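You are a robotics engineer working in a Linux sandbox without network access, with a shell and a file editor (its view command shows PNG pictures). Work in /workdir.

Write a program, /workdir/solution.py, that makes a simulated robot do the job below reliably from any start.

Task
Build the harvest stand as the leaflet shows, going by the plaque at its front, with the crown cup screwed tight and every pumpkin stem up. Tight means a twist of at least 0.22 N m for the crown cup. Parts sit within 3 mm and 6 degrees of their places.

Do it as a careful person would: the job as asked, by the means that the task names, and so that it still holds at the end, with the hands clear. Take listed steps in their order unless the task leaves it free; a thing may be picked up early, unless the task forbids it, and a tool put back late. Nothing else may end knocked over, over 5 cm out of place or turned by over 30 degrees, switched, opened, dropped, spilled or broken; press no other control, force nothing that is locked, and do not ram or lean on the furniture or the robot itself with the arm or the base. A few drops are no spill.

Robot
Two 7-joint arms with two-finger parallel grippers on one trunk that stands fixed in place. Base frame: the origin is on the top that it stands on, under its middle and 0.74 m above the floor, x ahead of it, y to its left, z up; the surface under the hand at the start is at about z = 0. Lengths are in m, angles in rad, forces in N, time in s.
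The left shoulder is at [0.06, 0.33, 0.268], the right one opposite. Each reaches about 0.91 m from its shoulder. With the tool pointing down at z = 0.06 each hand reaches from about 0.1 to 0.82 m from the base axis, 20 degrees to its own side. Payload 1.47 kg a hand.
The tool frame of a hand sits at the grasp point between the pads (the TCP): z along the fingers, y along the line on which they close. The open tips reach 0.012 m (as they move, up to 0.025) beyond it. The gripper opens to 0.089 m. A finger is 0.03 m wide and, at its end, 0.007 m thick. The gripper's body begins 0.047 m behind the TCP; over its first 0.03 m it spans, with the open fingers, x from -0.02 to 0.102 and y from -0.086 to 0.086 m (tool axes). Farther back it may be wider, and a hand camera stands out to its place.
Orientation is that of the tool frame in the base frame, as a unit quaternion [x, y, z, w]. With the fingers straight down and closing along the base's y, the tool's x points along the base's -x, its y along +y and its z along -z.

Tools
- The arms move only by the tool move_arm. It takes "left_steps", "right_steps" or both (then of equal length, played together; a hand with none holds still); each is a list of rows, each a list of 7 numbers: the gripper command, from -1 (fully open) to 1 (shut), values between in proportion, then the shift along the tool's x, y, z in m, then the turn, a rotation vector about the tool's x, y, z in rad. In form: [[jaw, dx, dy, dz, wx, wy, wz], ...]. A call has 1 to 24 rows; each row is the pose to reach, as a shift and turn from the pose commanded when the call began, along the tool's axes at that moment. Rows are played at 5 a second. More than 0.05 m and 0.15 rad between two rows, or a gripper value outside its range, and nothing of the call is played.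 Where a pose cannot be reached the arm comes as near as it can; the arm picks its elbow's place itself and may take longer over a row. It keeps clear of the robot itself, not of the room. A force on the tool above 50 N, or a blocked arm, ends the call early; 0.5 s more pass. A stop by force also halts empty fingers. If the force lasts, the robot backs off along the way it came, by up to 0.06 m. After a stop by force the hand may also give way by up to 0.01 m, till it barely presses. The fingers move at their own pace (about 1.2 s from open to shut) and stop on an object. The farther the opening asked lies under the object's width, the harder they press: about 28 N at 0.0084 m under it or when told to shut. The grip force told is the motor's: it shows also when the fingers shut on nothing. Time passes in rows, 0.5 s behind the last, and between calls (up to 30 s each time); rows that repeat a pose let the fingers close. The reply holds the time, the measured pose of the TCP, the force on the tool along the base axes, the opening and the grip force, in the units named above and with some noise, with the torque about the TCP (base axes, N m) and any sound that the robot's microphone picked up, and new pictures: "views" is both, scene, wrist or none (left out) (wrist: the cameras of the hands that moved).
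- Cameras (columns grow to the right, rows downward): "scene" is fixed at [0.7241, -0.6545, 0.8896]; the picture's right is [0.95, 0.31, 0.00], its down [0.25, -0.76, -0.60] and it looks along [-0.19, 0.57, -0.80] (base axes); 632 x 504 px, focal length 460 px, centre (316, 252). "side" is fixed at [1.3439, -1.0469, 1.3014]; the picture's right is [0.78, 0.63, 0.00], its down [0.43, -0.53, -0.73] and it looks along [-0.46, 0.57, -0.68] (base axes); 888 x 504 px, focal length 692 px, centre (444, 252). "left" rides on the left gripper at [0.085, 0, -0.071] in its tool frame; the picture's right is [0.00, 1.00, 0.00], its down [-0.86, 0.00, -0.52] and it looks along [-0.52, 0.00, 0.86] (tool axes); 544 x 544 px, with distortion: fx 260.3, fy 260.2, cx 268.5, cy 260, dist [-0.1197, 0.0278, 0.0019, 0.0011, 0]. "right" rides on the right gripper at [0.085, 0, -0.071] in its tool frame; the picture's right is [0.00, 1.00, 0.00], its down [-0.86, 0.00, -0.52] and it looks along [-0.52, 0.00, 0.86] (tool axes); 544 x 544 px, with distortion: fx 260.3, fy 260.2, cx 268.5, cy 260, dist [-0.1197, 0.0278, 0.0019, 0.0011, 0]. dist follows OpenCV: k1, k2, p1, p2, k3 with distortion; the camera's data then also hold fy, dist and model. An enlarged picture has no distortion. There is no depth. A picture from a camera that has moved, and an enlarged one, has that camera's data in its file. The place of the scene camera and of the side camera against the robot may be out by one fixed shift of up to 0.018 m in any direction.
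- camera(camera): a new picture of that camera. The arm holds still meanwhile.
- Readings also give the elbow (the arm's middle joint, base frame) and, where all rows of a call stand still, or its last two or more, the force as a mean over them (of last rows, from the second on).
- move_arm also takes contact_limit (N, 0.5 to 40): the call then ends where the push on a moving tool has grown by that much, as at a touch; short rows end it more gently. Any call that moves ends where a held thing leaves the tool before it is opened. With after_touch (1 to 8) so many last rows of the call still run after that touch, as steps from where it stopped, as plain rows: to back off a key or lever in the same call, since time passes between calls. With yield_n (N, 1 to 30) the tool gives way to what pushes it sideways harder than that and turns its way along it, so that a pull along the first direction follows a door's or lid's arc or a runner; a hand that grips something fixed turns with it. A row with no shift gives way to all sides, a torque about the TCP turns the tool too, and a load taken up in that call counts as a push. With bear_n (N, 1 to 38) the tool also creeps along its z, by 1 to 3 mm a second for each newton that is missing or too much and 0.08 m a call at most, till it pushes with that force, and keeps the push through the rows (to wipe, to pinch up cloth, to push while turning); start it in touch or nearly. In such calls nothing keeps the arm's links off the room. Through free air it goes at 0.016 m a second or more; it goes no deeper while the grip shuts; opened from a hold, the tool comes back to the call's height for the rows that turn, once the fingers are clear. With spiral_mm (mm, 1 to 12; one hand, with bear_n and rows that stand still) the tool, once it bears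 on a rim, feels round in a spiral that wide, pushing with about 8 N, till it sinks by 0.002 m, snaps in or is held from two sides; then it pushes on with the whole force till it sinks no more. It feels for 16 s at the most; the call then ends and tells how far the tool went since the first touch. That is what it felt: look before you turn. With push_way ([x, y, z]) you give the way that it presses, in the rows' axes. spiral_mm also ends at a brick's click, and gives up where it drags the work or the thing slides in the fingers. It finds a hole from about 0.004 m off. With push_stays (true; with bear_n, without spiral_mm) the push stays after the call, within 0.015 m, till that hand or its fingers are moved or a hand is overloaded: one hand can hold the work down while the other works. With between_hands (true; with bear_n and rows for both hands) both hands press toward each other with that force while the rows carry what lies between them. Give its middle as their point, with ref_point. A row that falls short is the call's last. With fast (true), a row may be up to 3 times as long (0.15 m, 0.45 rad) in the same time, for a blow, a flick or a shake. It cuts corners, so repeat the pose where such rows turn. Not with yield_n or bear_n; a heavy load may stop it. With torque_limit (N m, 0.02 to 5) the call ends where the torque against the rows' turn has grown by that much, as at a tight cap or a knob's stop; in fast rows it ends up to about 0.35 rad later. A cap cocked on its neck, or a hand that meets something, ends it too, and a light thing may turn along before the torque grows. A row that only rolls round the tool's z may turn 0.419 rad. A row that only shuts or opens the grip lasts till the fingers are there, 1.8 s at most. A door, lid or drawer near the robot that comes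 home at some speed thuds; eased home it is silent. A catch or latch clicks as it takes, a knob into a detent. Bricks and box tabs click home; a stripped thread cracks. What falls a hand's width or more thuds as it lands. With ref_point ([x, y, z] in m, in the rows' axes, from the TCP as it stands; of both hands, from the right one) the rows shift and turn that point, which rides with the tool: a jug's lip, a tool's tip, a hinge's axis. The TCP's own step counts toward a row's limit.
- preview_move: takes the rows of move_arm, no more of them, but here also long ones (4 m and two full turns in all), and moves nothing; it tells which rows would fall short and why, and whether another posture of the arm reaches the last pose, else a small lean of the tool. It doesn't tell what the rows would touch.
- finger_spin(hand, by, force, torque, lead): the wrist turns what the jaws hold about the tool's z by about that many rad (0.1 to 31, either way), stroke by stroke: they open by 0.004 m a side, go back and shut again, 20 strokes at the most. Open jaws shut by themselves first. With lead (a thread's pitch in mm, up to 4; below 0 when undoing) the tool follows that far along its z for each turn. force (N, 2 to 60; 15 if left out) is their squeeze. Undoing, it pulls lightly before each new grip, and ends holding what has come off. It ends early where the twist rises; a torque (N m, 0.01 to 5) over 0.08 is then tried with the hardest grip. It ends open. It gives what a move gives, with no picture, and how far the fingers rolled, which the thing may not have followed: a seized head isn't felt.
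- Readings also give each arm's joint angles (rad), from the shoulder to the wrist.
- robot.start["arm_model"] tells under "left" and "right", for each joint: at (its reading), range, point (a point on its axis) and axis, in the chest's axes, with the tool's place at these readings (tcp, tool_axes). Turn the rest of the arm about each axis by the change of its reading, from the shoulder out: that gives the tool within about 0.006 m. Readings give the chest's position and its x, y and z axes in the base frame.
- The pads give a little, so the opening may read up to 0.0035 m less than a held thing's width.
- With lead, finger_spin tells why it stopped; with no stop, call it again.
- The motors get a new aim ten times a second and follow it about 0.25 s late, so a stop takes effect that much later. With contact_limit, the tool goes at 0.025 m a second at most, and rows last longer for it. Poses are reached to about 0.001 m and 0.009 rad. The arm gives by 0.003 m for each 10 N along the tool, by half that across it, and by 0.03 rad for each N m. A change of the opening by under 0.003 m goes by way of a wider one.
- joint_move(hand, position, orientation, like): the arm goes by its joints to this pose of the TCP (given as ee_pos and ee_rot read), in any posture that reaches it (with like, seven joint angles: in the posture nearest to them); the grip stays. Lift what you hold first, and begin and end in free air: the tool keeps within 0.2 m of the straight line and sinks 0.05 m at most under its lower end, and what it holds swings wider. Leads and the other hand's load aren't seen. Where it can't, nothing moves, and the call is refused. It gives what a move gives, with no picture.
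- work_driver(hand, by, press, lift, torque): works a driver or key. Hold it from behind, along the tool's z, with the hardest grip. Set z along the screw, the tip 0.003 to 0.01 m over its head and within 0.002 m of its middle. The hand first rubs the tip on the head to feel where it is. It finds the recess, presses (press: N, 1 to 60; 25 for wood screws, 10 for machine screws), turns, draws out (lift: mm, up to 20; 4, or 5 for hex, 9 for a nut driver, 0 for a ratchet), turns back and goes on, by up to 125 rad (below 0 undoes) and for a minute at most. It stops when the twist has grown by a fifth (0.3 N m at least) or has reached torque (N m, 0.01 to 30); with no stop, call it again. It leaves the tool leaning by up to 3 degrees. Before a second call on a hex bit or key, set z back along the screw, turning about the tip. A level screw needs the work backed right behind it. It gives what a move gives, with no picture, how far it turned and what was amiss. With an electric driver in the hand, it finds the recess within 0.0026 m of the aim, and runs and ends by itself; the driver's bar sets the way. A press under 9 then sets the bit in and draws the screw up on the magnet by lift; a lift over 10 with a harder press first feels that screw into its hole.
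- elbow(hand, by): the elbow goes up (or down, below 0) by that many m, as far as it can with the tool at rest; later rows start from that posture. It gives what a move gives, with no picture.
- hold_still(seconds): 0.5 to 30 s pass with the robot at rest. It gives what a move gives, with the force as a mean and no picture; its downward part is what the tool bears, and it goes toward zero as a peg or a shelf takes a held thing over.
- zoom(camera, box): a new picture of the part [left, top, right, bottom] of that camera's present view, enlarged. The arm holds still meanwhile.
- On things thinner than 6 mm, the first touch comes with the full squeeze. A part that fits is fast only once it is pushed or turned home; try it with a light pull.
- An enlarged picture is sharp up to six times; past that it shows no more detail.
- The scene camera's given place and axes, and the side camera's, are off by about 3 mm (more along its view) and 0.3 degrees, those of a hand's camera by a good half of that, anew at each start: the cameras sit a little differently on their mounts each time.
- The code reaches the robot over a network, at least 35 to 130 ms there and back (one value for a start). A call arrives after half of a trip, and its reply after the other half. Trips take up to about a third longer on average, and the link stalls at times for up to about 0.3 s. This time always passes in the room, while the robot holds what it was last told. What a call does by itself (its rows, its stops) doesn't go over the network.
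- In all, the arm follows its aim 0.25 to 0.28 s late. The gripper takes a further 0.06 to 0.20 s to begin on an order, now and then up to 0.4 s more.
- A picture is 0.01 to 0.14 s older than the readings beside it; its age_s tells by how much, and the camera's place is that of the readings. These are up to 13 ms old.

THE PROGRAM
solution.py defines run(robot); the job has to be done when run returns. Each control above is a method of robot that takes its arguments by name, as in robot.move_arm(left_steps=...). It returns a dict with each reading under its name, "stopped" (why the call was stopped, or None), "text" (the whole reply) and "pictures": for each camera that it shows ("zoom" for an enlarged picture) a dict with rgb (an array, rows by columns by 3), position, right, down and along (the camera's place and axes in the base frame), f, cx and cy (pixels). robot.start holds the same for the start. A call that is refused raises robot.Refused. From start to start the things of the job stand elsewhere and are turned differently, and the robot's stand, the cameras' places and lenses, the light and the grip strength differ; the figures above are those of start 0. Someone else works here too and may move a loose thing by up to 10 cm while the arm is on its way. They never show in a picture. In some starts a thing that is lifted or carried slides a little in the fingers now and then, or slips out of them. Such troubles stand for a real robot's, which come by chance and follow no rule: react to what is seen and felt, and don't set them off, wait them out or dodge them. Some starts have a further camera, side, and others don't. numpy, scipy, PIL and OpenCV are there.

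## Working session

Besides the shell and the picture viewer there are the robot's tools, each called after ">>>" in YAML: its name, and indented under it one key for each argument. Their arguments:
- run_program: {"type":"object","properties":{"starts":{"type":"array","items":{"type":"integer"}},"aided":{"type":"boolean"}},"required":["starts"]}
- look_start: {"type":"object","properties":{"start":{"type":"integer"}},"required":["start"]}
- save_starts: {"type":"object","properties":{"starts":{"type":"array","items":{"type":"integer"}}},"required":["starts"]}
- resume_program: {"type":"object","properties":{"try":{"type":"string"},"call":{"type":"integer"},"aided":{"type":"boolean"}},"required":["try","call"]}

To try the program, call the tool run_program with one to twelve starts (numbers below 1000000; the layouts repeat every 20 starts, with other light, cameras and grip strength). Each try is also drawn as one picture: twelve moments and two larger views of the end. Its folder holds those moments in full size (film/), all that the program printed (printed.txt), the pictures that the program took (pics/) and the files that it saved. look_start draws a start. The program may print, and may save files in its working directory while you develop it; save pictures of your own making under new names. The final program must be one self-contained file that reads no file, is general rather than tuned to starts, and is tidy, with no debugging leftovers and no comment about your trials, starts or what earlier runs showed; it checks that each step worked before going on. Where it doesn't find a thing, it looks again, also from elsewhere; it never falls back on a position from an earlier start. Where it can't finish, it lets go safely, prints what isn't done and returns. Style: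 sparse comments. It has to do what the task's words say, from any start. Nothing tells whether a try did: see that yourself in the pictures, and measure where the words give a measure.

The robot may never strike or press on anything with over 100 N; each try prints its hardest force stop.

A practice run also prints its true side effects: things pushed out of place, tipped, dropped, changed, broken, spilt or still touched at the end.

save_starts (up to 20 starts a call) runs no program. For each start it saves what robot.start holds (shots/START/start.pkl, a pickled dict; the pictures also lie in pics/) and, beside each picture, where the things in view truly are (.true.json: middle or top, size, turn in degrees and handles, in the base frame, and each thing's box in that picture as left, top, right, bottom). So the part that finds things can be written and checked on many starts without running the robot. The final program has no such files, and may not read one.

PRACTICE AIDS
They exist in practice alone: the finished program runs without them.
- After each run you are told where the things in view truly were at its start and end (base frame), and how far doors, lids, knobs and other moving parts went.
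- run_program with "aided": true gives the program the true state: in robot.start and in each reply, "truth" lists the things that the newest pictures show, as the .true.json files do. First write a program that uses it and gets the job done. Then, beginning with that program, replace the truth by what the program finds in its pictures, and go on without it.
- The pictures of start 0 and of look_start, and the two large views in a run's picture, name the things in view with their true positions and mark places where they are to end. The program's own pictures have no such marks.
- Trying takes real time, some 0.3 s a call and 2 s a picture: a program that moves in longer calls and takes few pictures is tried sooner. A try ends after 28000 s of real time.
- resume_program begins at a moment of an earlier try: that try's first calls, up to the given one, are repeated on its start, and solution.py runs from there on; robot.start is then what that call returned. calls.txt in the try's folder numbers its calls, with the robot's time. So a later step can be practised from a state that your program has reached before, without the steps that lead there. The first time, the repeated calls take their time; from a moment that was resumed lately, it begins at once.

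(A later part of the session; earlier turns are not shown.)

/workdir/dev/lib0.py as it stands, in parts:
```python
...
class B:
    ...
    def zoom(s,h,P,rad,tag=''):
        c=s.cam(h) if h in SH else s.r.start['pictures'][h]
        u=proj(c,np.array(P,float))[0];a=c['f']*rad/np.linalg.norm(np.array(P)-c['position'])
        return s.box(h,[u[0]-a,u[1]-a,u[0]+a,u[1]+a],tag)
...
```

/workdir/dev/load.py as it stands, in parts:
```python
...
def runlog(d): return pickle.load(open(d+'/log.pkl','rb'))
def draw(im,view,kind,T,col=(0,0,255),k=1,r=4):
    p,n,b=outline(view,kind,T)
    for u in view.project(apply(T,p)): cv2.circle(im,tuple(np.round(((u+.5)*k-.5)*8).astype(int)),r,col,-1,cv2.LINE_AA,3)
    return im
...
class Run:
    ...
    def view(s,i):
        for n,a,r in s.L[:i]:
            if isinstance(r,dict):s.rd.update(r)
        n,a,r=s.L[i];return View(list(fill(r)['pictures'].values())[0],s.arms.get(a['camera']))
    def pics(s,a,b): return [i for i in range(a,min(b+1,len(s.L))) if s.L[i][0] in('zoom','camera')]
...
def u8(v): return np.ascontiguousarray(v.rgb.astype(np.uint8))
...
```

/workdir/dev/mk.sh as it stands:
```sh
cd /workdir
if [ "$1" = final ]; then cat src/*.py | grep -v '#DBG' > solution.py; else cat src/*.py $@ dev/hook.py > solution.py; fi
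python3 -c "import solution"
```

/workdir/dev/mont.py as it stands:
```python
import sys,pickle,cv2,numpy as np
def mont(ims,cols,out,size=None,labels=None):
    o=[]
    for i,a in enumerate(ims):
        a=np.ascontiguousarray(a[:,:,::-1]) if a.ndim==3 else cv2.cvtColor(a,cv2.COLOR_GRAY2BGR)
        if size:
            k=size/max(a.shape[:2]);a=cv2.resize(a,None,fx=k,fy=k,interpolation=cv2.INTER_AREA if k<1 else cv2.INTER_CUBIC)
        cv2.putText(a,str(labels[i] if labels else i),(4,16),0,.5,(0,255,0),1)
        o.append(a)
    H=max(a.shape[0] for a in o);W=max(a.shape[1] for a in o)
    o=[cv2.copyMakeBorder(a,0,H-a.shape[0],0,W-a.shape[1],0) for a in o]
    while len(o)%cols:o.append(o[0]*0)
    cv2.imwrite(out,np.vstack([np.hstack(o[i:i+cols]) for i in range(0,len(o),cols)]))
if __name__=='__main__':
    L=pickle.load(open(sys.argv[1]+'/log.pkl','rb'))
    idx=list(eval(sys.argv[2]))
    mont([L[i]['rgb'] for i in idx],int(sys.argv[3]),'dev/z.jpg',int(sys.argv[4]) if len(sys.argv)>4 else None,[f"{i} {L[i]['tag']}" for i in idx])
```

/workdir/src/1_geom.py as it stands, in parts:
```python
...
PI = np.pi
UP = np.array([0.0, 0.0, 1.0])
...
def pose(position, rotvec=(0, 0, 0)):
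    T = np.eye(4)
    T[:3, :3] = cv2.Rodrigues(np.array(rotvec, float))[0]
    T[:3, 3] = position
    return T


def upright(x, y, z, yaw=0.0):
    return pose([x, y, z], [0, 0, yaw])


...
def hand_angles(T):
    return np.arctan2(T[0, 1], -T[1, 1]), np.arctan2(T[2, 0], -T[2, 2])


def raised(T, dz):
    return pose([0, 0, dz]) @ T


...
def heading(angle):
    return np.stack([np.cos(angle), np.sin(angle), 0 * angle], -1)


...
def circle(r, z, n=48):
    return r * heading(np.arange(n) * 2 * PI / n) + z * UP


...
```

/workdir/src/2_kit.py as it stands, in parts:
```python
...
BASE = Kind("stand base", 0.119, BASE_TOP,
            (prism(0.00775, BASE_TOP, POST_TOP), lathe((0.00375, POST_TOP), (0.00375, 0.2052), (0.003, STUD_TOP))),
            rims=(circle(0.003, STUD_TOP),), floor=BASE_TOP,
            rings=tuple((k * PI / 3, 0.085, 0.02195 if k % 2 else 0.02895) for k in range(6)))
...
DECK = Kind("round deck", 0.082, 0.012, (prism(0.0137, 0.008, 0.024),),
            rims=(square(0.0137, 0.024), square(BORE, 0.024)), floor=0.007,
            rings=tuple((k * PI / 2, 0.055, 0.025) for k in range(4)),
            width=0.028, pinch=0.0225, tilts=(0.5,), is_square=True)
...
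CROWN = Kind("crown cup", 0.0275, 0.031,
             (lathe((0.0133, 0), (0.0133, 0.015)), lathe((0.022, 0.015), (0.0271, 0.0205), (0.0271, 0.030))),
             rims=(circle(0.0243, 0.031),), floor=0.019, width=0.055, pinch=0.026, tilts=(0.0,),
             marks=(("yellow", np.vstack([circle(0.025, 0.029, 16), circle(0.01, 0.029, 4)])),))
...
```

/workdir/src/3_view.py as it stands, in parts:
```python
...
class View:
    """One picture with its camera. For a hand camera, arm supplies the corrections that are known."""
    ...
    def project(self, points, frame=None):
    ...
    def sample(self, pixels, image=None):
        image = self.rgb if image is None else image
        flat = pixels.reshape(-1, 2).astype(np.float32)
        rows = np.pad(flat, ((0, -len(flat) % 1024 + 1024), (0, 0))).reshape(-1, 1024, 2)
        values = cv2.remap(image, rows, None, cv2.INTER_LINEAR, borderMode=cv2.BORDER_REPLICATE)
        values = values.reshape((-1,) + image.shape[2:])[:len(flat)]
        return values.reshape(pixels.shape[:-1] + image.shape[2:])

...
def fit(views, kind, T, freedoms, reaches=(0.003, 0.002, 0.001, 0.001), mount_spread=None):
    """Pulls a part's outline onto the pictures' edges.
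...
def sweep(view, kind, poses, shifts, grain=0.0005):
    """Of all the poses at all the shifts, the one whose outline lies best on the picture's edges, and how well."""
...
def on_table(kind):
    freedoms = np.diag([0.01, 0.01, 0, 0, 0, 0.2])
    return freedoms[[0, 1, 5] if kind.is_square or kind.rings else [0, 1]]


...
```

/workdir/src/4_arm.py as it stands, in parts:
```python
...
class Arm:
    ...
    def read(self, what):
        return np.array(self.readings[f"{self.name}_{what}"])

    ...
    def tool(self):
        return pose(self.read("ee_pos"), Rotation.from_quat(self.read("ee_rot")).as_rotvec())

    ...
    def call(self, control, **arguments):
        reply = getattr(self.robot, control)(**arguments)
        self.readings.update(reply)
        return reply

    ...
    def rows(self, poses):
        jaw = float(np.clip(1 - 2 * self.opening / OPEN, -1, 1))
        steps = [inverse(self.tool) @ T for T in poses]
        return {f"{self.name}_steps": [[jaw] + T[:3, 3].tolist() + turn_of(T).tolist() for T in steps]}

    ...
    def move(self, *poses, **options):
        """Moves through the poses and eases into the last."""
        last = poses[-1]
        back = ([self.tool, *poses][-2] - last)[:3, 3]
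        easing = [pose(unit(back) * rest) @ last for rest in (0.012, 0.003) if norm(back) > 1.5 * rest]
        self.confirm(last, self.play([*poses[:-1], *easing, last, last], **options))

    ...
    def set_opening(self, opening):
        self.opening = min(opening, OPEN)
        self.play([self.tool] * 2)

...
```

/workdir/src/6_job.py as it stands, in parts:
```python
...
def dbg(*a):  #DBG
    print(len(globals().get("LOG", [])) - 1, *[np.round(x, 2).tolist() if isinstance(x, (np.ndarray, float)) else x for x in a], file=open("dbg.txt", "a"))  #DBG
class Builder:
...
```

>>> resume_program:
  try: "014_start4"
  call: 324

```text
start 4: the program ran to its end; ended at 680 s after 62 calls; force stops 0; side effects: none; picture: runs/016_start4/film.png
truly, at the start (base frame, m): stand base middle [0.482, -0.047, 0.103], turned 91.0 degrees; thumb pot middle [0.582, -0.43, 0.031], turned 92.0 degrees; thyme plug middle [0.493, -0.433, 0.049], turned 92.0 degrees; baby pumpkin middle [0.393, -0.437, 0.029], turned 92.0 degrees; thumb pot middle [0.579, -0.335, 0.031], turned 92.0 degrees; thyme plug middle [0.49, -0.338, 0.049], turned 92.0 degrees; baby pumpkin middle [0.389, -0.342, 0.029], turned 132.0 degrees; thumb pot middle [0.575, -0.24, 0.031], turned 92.0 degrees; thyme plug middle [0.486, -0.243, 0.049], turned 92.0 degrees; baby pumpkin middle [0.386, -0.247, 0.029], turned 172.0 degrees; long spacer middle [0.368, 0.377, 0.056], turned 86.0 degrees; short spacer middle [0.438, 0.372, 0.033], turned 86.0 degrees; round deck middle [0.414, 0.233, 0.02], turned 86.0 degrees; candle cup middle [0.526, 0.14, 0.019], turned 86.0 degrees; beeswax candle middle [0.537, 0.287, 0.031], turned 86.0 degrees; candle cup middle [0.531, 0.215,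 0.019], turned 86.0 degrees
truly, at the end (base frame, m): stand base middle [0.482, -0.047, 0.103], turned 90.0 degrees; thumb pot middle [0.582, -0.43, 0.031], turned 92.0 degrees; thyme plug middle [0.493, -0.433, 0.049], turned 92.0 degrees; baby pumpkin middle [0.393, -0.437, 0.029], turned 92.0 degrees; thumb pot middle [0.579, -0.335, 0.031], turned 92.0 degrees; thyme plug middle [0.49, -0.338, 0.049], turned 92.0 degrees; baby pumpkin middle [0.389, -0.342, 0.029], turned 132.0 degrees; thumb pot middle [0.575, -0.24, 0.031], turned 92.0 degrees; thyme plug middle [0.486, -0.243, 0.049], turned 92.0 degrees; baby pumpkin middle [0.386, -0.247, 0.029], turned 172.0 degrees; long spacer middle [0.482, -0.048, 0.071], turned -179.0 degrees; short spacer middle [0.482, -0.046, 0.168], turned 91.0 degrees; round deck middle [0.482, -0.047, 0.131], turned -178.0 degrees; candle cup middle [0.481, 0.007, 0.138], turned 67.0 degrees; beeswax candle middle [0.481, 0.007, 0.154], turned 47.0 degrees; candle cup middle [0.485, -0.102, 0.138], turned 67.0 degrees
real 148 cpu 0
```

```bash
cd /workdir/dev && cat ../runs/016_start4/dbg.txt | cut -c1-220; cat > b.py <<'EOF'
from load import *
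R=Run('011_start4')
d=glob.glob('/workdir/runs/'+sys.argv[1]+'*')[0]
L=runlog(d);files=sorted(glob.glob(d+'/pics/*zoom.png'));k=0
base=R.state['parts'][0][1];ims=[]
for n,a,r in L:
    if n=='zoom':
        p=dict(r['pictures']['zoom']);p['rgb']=cv2.imread(files[k])[:,:,::-1].copy();k+=1
        v=View(p,R.arms['left'])
        T,s=sweep(v,CROWN,[raised(base,0.193)],np.array([[x,y,z] for x in(-.0005,0,.0005) for y in (-.0005,0,.0005) for z in np.arange(-.005,.015,.0005)]))
        T,m=fit([v],CROWN,T,np.diag([.0005,.0005,.005,0,0,0])[:3],(.001,)*3)
        an=hand_angles(v.tool)[0]+np.linspace(-.8,.8,400)
        g=np.mean([v.sample(v.project(T[:3,3]+0.0271*heading(an)+z*UP))[:,0] for z in (.023,.025,.027)],0);g=g-gaussian_filter1d(g,20)
        sp=[abs(np.sum(g*np.hanning(400)*np.exp(1j*N*an))) for N in range(10,60)]
        print(T[:3,3]*1000,10+np.argmax(sp),[round(float(np.angle(np.sum(g*np.hanning(400)*np.exp(1j*N*an)))/N),3) for N in (24,)]);ims.append(u8(v))
mont(ims,5,'z.jpg',300,list(range(len(ims))))
EOF
python3 b.py 016
```

```text
8 0.05 0.05 1.1 (-0.004, [0.02, 0.03, 0.01])
14 0.05 0.05 7.7 (-0.028, [0.03, 0.01, 0.01])
20 0.05 0.05 16.3 (-0.022, [0.17, 0.05, 0.11])
26 0.05 0.05 22.5 (-0.134, [0.2, 0.03, 0.12])
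32 0.04 0.05 27.9 (0.086, [0.26, 0.06, 0.13])
34 0.3
35 the twist at the wrist rose to the torque asked for | {} -0.13 0.07
37 0.35
38 the twist at the wrist rose to the torque asked for | {} -0.19 0.07
40 0.4
41 the twist at the wrist rose to the torque asked for | {} -0.24 0.07
43 0.5
44 the twist at the wrist rose to the torque asked for | {} -0.3 0.07
46 0.6
47 the twist at the wrist rose to the torque asked for | {} -0.34 0.07
49 0.8
50 None | {} -1.07 0.07
52 1.0
53 None | {} -1.08 0.07
55 1.5
56 None | {} -1.07 0.07
[482.49 -47.12 191.68] 45 [0.04]
[482.63 -47.3  192.32] 45 [0.042]
[482.8  -47.14 191.75] 45 [-0.022]
[482.6  -47.08 192.51] 46 [-0.094]
[482.59 -46.89 191.61] 45 [0.116]
[482.76 -47.06 192.46] 26 [0.058]
[482.64 -47.14 192.43] 45 [0.048]
[482.63 -46.99 192.28] 26 [0.039]
[482.46 -46.87 191.77] 45 [0.029]
[482.63 -47.06 191.97] 45 [0.026]
```

```bash
cd /workdir/dev && cat > job2.py <<'EOF'

def run(robot):
    b=Builder(robot);arm=b.arms[0]
    T0=arm.tool
    def pic():
        arm.set_opening(0.075);arm.move(T0);arm.call('zoom',camera='left',box=[190,240,350,400])
    pic()
    for o in (0.050,0.049):
        arm.set_opening(o)
        for k in range(16):
            r=arm.call('move_arm',**arm.rows([arm.tool@pose([0,0,0],[0,0,0.02])]))
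            dbg(1000*hand_angles(arm.tool)[0],arm.gap*1000,arm.read('finger_force'),arm.read('ft_torque'),arm.call('hold_still',seconds=0.5)['left_ft_torque'][2],arm.read('ft_force'))
        pic()
EOF
cd ..; sh dev/mk.sh dev/job2.py
```

```text
(no output)
```

>>> resume_program:
  try: "014_start4"
  call: 324

```text
start 4: the program ran to its end; ended at 619 s after 79 calls; force stops 0; side effects: none; picture: runs/017_start4/film.png
truly, at the start (base frame, m): stand base middle [0.482, -0.047, 0.103], turned 91.0 degrees; thumb pot middle [0.582, -0.43, 0.031], turned 92.0 degrees; thyme plug middle [0.493, -0.433, 0.049], turned 92.0 degrees; baby pumpkin middle [0.393, -0.437, 0.029], turned 92.0 degrees; thumb pot middle [0.579, -0.335, 0.031], turned 92.0 degrees; thyme plug middle [0.49, -0.338, 0.049], turned 92.0 degrees; baby pumpkin middle [0.389, -0.342, 0.029], turned 132.0 degrees; thumb pot middle [0.575, -0.24, 0.031], turned 92.0 degrees; thyme plug middle [0.486, -0.243, 0.049], turned 92.0 degrees; baby pumpkin middle [0.386, -0.247, 0.029], turned 172.0 degrees; long spacer middle [0.368, 0.377, 0.056], turned 86.0 degrees; short spacer middle [0.438, 0.372, 0.033], turned 86.0 degrees; round deck middle [0.414, 0.233, 0.02], turned 86.0 degrees; candle cup middle [0.526, 0.14, 0.019], turned 86.0 degrees; beeswax candle middle [0.537, 0.287, 0.031], turned 86.0 degrees; candle cup middle [0.531, 0.215, 0.019], turned 86.0 degrees
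truly, at the end (base frame, m): stand base middle [0.482, -0.047, 0.103], turned 91.0 degrees; thumb pot middle [0.582, -0.43, 0.031], turned 92.0 degrees; thyme plug middle [0.493, -0.433, 0.049], turned 92.0 degrees; baby pumpkin middle [0.393, -0.437, 0.029], turned 92.0 degrees; thumb pot middle [0.579, -0.335, 0.031], turned 92.0 degrees; thyme plug middle [0.49, -0.338, 0.049], turned 92.0 degrees; baby pumpkin middle [0.389, -0.342, 0.029], turned 132.0 degrees; thumb pot middle [0.575, -0.24, 0.031], turned 92.0 degrees; thyme plug middle [0.486, -0.243, 0.049], turned 92.0 degrees; baby pumpkin middle [0.386, -0.247, 0.029], turned 172.0 degrees; long spacer middle [0.482, -0.048, 0.071], turned -179.0 degrees; short spacer middle [0.482, -0.047, 0.168], turned 91.0 degrees; round deck middle [0.483, -0.047, 0.131], turned -178.0 degrees; candle cup middle [0.481, 0.007, 0.138], turned 67.0 degrees; beeswax candle middle [0.481, 0.007, 0.154], turned 47.0 degrees; candle cup middle [0.485, -0.102, 0.138], turned 67.0 degrees
real 92 cpu 0
```

```bash
cd /workdir/dev && cat ../runs/017_start4/dbg.txt | cut -c1-220; python3 b.py 017
```

```text
6 -88.01 52.4 8.1 [0.02, 0.03, 0.19] 0.15 [0.1, -0.1, 0.0]
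8 -107.99 52.4 9.2 [0.05, 0.02, 0.26] 0.17 [1.6, -0.6, 0.1]
10 -128.06 52.7 9.8 [0.02, -0.01, 0.25] 0.17 [-1.3, 0.0, 0.8]
12 -148.16 52.7 9.6 [-0.02, -0.03, 0.29] 0.13 [1.4, -1.0, 0.4]
14 -168.27 52.7 10.2 [-0.07, 0.02, 0.26] 0.18 [-0.5, 0.8, -1.1]
16 -186.2 53.2 10.4 [-0.01, 0.03, 0.27] 0.18 [0.2, -0.1, -2.5]
18 -210.26 53.2 11.0 [-0.02, 0.0, 0.21] 0.15 [-0.4, 0.1, -0.7]
20 -228.59 53.9 11.6 [-0.04, 0.06, 0.2] 0.11 [0.9, -0.9, -0.3]
22 -246.72 53.9 12.1 [0.01, 0.0, 0.2] 0.16 [-0.3, -1.1, -1.2]
24 -270.78 53.9 12.1 [0.02, 0.04, 0.11] 0.1 [-0.2, 1.2, 3.4]
26 -288.84 53.9 12.3 [0.08, -0.01, 0.14] 0.11 [0.1, 1.6, 1.7]
28 -311.2 54.0 13.7 [0.14, -0.01, 0.12] 0.13 [-1.2, 0.9, -0.3]
30 -331.58 54.0 14.0 [-0.02, 0.02, 0.19] 0.16 [0.5, 0.0, 1.8]
32 -345.72 54.0 13.6 [0.05, -0.1, 0.18] 0.15 [2.4, -1.6, 1.4]
34 -368.1 54.0 14.2 [0.09, -0.01, 0.12] 0.12 [-1.0, 1.2, 0.8]
36 -390.45 54.0 14.3 [-0.04, 0.02, 0.21] 0.19 [-0.7, -0.4, 1.3]
42 -96.0 52.4 12.7 [-0.05, -0.03, -0.02] -0.01 [-2.1, 1.9, -0.2]
44 -116.08 52.2 12.7 [-0.01, 0.0, 0.02] -0.01 [0.1, 0.2, 1.0]
46 -126.07 52.2 12.5 [-0.02, 0.01, 0.29] 0.26 [-0.2, -0.4, 0.4]
48 -142.17 52.3 12.6 [-0.01, -0.03, 0.33] 0.19 [0.7, 0.6, -0.5]
50 -164.11 52.3 13.4 [-0.03, 0.04, 0.33] 0.24 [-1.3, 0.4, 0.1]
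52 -184.2 52.7 13.3 [0.01, 0.03, 0.32] 0.33 [0.2, -0.2, -0.2]
54 -202.3 52.7 14.7 [0.0, 0.01, 0.36] 0.27 [-0.4, 1.0, -0.1]
56 -222.4 53.3 14.6 [-0.03, 0.0, 0.41] 0.21 [0.8, -0.2, -0.8]
58 -242.49 53.3 15.4 [-0.01, -0.01, 0.34] 0.33 [-0.2, -0.5, 0.4]
60 -262.84 53.3 15.9 [-0.12, 0.03, 0.31] 0.2 [1.0, -0.3, -0.5]
62 -284.91 53.6 15.8 [-0.04, 0.0, 0.31] 0.13 [0.1, -0.1, 0.3]
64 -305.29 53.6 15.5 [-0.06, 0.0, 0.35] 0.3 [0.7, -0.4, -0.1]
66 -325.35 53.6 16.5 [-0.01, -0.01, 0.36] 0.24 [1.5, -0.5, 0.7]
68 -347.7 53.6 16.6 [-0.03, 0.0, 0.26] 0.2 [0.5, -0.3, -0.4]
70 -370.08 54.0 16.8 [-0.09, -0.02, 0.21] 0.07 [1.0, -2.6, 0.6]
72 -386.55 54.0 16.3 [0.0, 0.0, 0.25] 0.26 [0.8, -0.4, -0.1]
[482.56 -47.12 191.66] 45 [0.04]
[482.75 -47.03 192.02] 45 [-0.005]
[482.7  -47.07 192.29] 46 [-0.067]
```

```bash
cd /workdir/dev && cat ba.py | head -50; cat > t.py <<'EOF'
from load import *
from dataclasses import replace
sets=[]
for d,idx,T in (('011_start4',(96,98),upright(.4144,.2331,.008,np.radians(-4.3))),('011_start4',(117,),upright(.4828,-.0475,.119,np.radians(1.5))),('011_start5',(121,),upright(.4902,-.0443,.119,np.radians(-1.3)))):
    R=Run(d);idx=[i for j in idx for i in R.pics(j-1,j)];sets.append(([R.view(i) for i in idx],T))
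res=[]
for Rr,r,h,w in product((.054,.0545,.055),(.0245,.025,.0255),(.004,.005,.0056),(.002,.0026)):
    RING_HEIGHT=h;import load;load.RING_HEIGHT=h;load.RING_WALL=w
    K=replace(DECK,floor=.008,rings=tuple((k*PI/2,Rr,r) for k in range(4)))
    o=[fit(v,K,T,on_table(K),(.002,.001,.0005,.0005)) for v,T in sets]
    res.append((np.mean([m for _,m in o]),Rr,r,h,w,[np.round(T[:2,3]*1000,1).tolist() for T,_ in o]))
for r in sorted(res,reverse=True)[:6]:print(r)
EOF
python3 t.py
```

```text
from load import *
from scipy.spatial import cKDTree
from dataclasses import replace
o=pickle.load(open('../runs/008_start0/out.pkl','rb'))
C=[(a,k,T,unkeep(v)) for a,k,T,v in o['close']]
def ba(views,make,p0,T0,yaw=False,mount=False,reaches=(.002,.001,.0006,.0004),prior=0.3,hands=None):
    n=len(p0);hs=sorted(set(hands)) if mount else []
    x=np.r_[p0,0,0,0,np.zeros(6*len(hs))];x0=x.copy();m0=[v.mount.copy() for v in views]
    def setx(x):
        if mount:
            for v,m,h in zip(views,m0,hands):
                i=n+3+6*hs.index(h);v.mount=m@pose(x[i:i+3]/1e3,x[i+3:i+6]/1e3)
        return make(*(x[:n]/1e3)),T0@upright(x[n]/1e3,x[n+1]/1e3,0,x[n+2]/100*yaw)
    for reach in reaches:
        K,T=setx(x);E=[]
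        for v in views:
            p,nn,b=outline(v,K,T);px=v.project(apply(T,p));off,w=nearest_edges(v,px,nn,b,max(2,reach*v.scale(apply(T,p.mean(0)))))
            E.append((px+off[:,None]*nn,nn,w,px))
        def res(x):
            K,T=setx(x);r=[]
            for v,(e,nn,w,px0) in zip(views,E):
                p,n2,b=outline(v,K,T);px=v.project(apply(T,p));j=cKDTree(np.c_[px,n2*20]).query(np.c_[px0,nn*20])[1]
                r.append(w*np.sum((e-px[j])*unit(n2[j]+nn),1))
            return np.r_[np.concatenate(r),prior*(x-x0)]
        for it in range(2):
            r=res(x);J=np.array([(res(x+d)-res(x-d))/.2 for d in .1*np.eye(len(x))]).T;J[np.abs(J).max(1)>40]=0;s=0*x
            for _ in range(10):
                w=1/(1+((r+J@s)/max(1,reach*1500))**2);w[-len(x):]=1;s=-np.linalg.solve((J.T*w)@J,(J.T*w)@r)
            x=x+s
    K,T=setx(x);print(x[:n],T[:3,3]*1e3,round(np.degrees(yaw_of(T)),2),'med',np.median(np.abs(res(x))).round(2))
    return K,T
def pics(views,K,T): return [draw(u8(v),v,K,T,(0,255,255),r=8) for v in views]
def ba2(groups,reaches=(.002,.001,.0006,.0004,.0004),focal=0,mount=1):
    # groups: (close-list, make, p0)
    hs=['left','right'];x=[np.zeros(14)];sl=[];k=14
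    for V,mk,p0 in groups: x.append(np.r_[p0,0,0,0]);sl.append(slice(k,k+len(p0)+3));k+=len(p0)+3
    x=np.concatenate(x);x0=x.copy()
    base={id(c[3]):(c[3].mount.copy(),c[3].focal.copy()) for g in groups for c in g[0]}
    def setx(x,g):
        V,mk,p0=groups[g];y=x[sl[g]]
        for h,_,_,v in V:
            i=7*hs.index(h);m,f=base[id(v)];v.mount=m@pose(x[i:i+3]/1e3*mount,x[i+3:i+6]/1e3*mount);v.focal=f*(1+focal*x[i+6]/1e3)
        K=mk(*(y[:-3]/1e3));return K,V[0][2]@upright(y[-3]/1e3,y[-2]/1e3,0,y[-1]/100*bool(K.rings))
    for reach in reaches:
        Js=[];rs=[]
        for g,(V,mk,p0) in enumerate(groups):
            K,T=setx(x,g);E=[];views=[c[3] for c in V]
            for v in views:
                p,nn,b=outline(v,K,T);px=v.project(apply(T,p));off,w=nearest_edges(v,px,nn,b,max(2,reach*v.scale(apply(T,p.mean(0)))))
                E.append((px+off[:,None]*nn,nn,w,px))
(np.float64(0.810215691725413), 0.0545, 0.0245, 0.005, 0.002, [[414.5, 233.1], [484.0, -46.8], [491.8, -44.2]])
(np.float64(0.7941590547561646), 0.0545, 0.0245, 0.004, 0.002, [[414.5, 233.1], [484.0, -46.8], [491.8, -44.2]])
(np.float64(0.7878705263137817), 0.0545, 0.0245, 0.0056, 0.002, [[414.6, 233.1], [484.0, -46.8], [491.8, -44.2]])
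(np.float64(0.708362360795339), 0.0545, 0.025, 0.004, 0.002, [[414.6, 233.2], [483.8, -46.8], [491.7, -44.2]])
(np.float64(0.7019250988960266), 0.054, 0.0245, 0.0056, 0.002, [[414.5, 233.1], [484.1, -46.8], [491.9, -44.2]])
(np.float64(0.6832339366277059), 0.055, 0.0245, 0.004, 0.002, [[414.5, 233.1], [484.0, -46.8], [491.8, -44.2]])
```

```bash
cd /workdir/dev && cat > t.py <<'EOF'
from load import *
import load
from dataclasses import replace
sets=[]
for d,idx,T in (('011_start4',(96,98),upright(.4144,.2331,.008,np.radians(-4.3))),('011_start4',(117,),upright(.4828,-.0475,.119,np.radians(1.5))),('011_start5',(121,),upright(.4902,-.0443,.119,np.radians(-1.3)))):
    R=Run(d);idx=[i for j in idx for i in R.pics(j-1,j)];sets.append(([R.view(i) for i in idx],T))
bs=[]
for d in('011_start4','011_start5'):
    R=Run(d);bs.append(([R.view(i) for i in R.pics(0,19)][1:],R.state['parts'][0][1]))
for h,w in product((.0045,.005,.0056),(.0016,.002,.0023,.0026)):
    load.RING_HEIGHT=h;load.RING_WALL=w
    a=max((np.mean([fit(v,K,T,on_table(K),(.002,.001,.0005,.0005))[1] for v,T in sets]),r) for r in (.0243,.0245,.0247) for K in [replace(DECK,floor=.008,rings=tuple((k*PI/2,.0545,r) for k in range(4)))])
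    print(h,w,np.round(a,4).tolist(),np.mean([fit(v,BASE,T,on_table(BASE),(.002,.001,.0005,.0005))[1] for v,T in bs]).round(3))
R=Run('011_start4');ims=[]
for i in (298,300):
    v=R.view(i);T=upright(.61083,.35663,.008);im=cv2.resize(u8(v),(800,800));k=800/v.rgb.shape[0]
    K=replace(CROWN,rims=CROWN.rims+(circle(.0233,.019),));draw(im,v,K,T,(0,255,255),k=k,r=6);ims.append(im)
mont(ims,2,'z.jpg',800,[0,1])
EOF
python3 t.py
```

```text
0.0045 0.0016 [0.8195, 0.0247] 0.543
0.0045 0.002 [0.8497, 0.0247] 0.678
0.0045 0.0023 [0.8084, 0.0247] 0.745
0.0045 0.0026 [0.6405, 0.0247] 0.776
0.005 0.0016 [0.8331, 0.0247] 0.581
0.005 0.002 [0.8434, 0.0247] 0.72
0.005 0.0023 [0.7737, 0.0247] 0.784
0.005 0.0026 [0.5938, 0.0243] 0.805
0.0056 0.0016 [0.8307, 0.0247] 0.627
0.0056 0.002 [0.8062, 0.0247] 0.77
0.0056 0.0023 [0.7092, 0.0247] 0.821
0.0056 0.0026 [0.5669, 0.0243] 0.812
```

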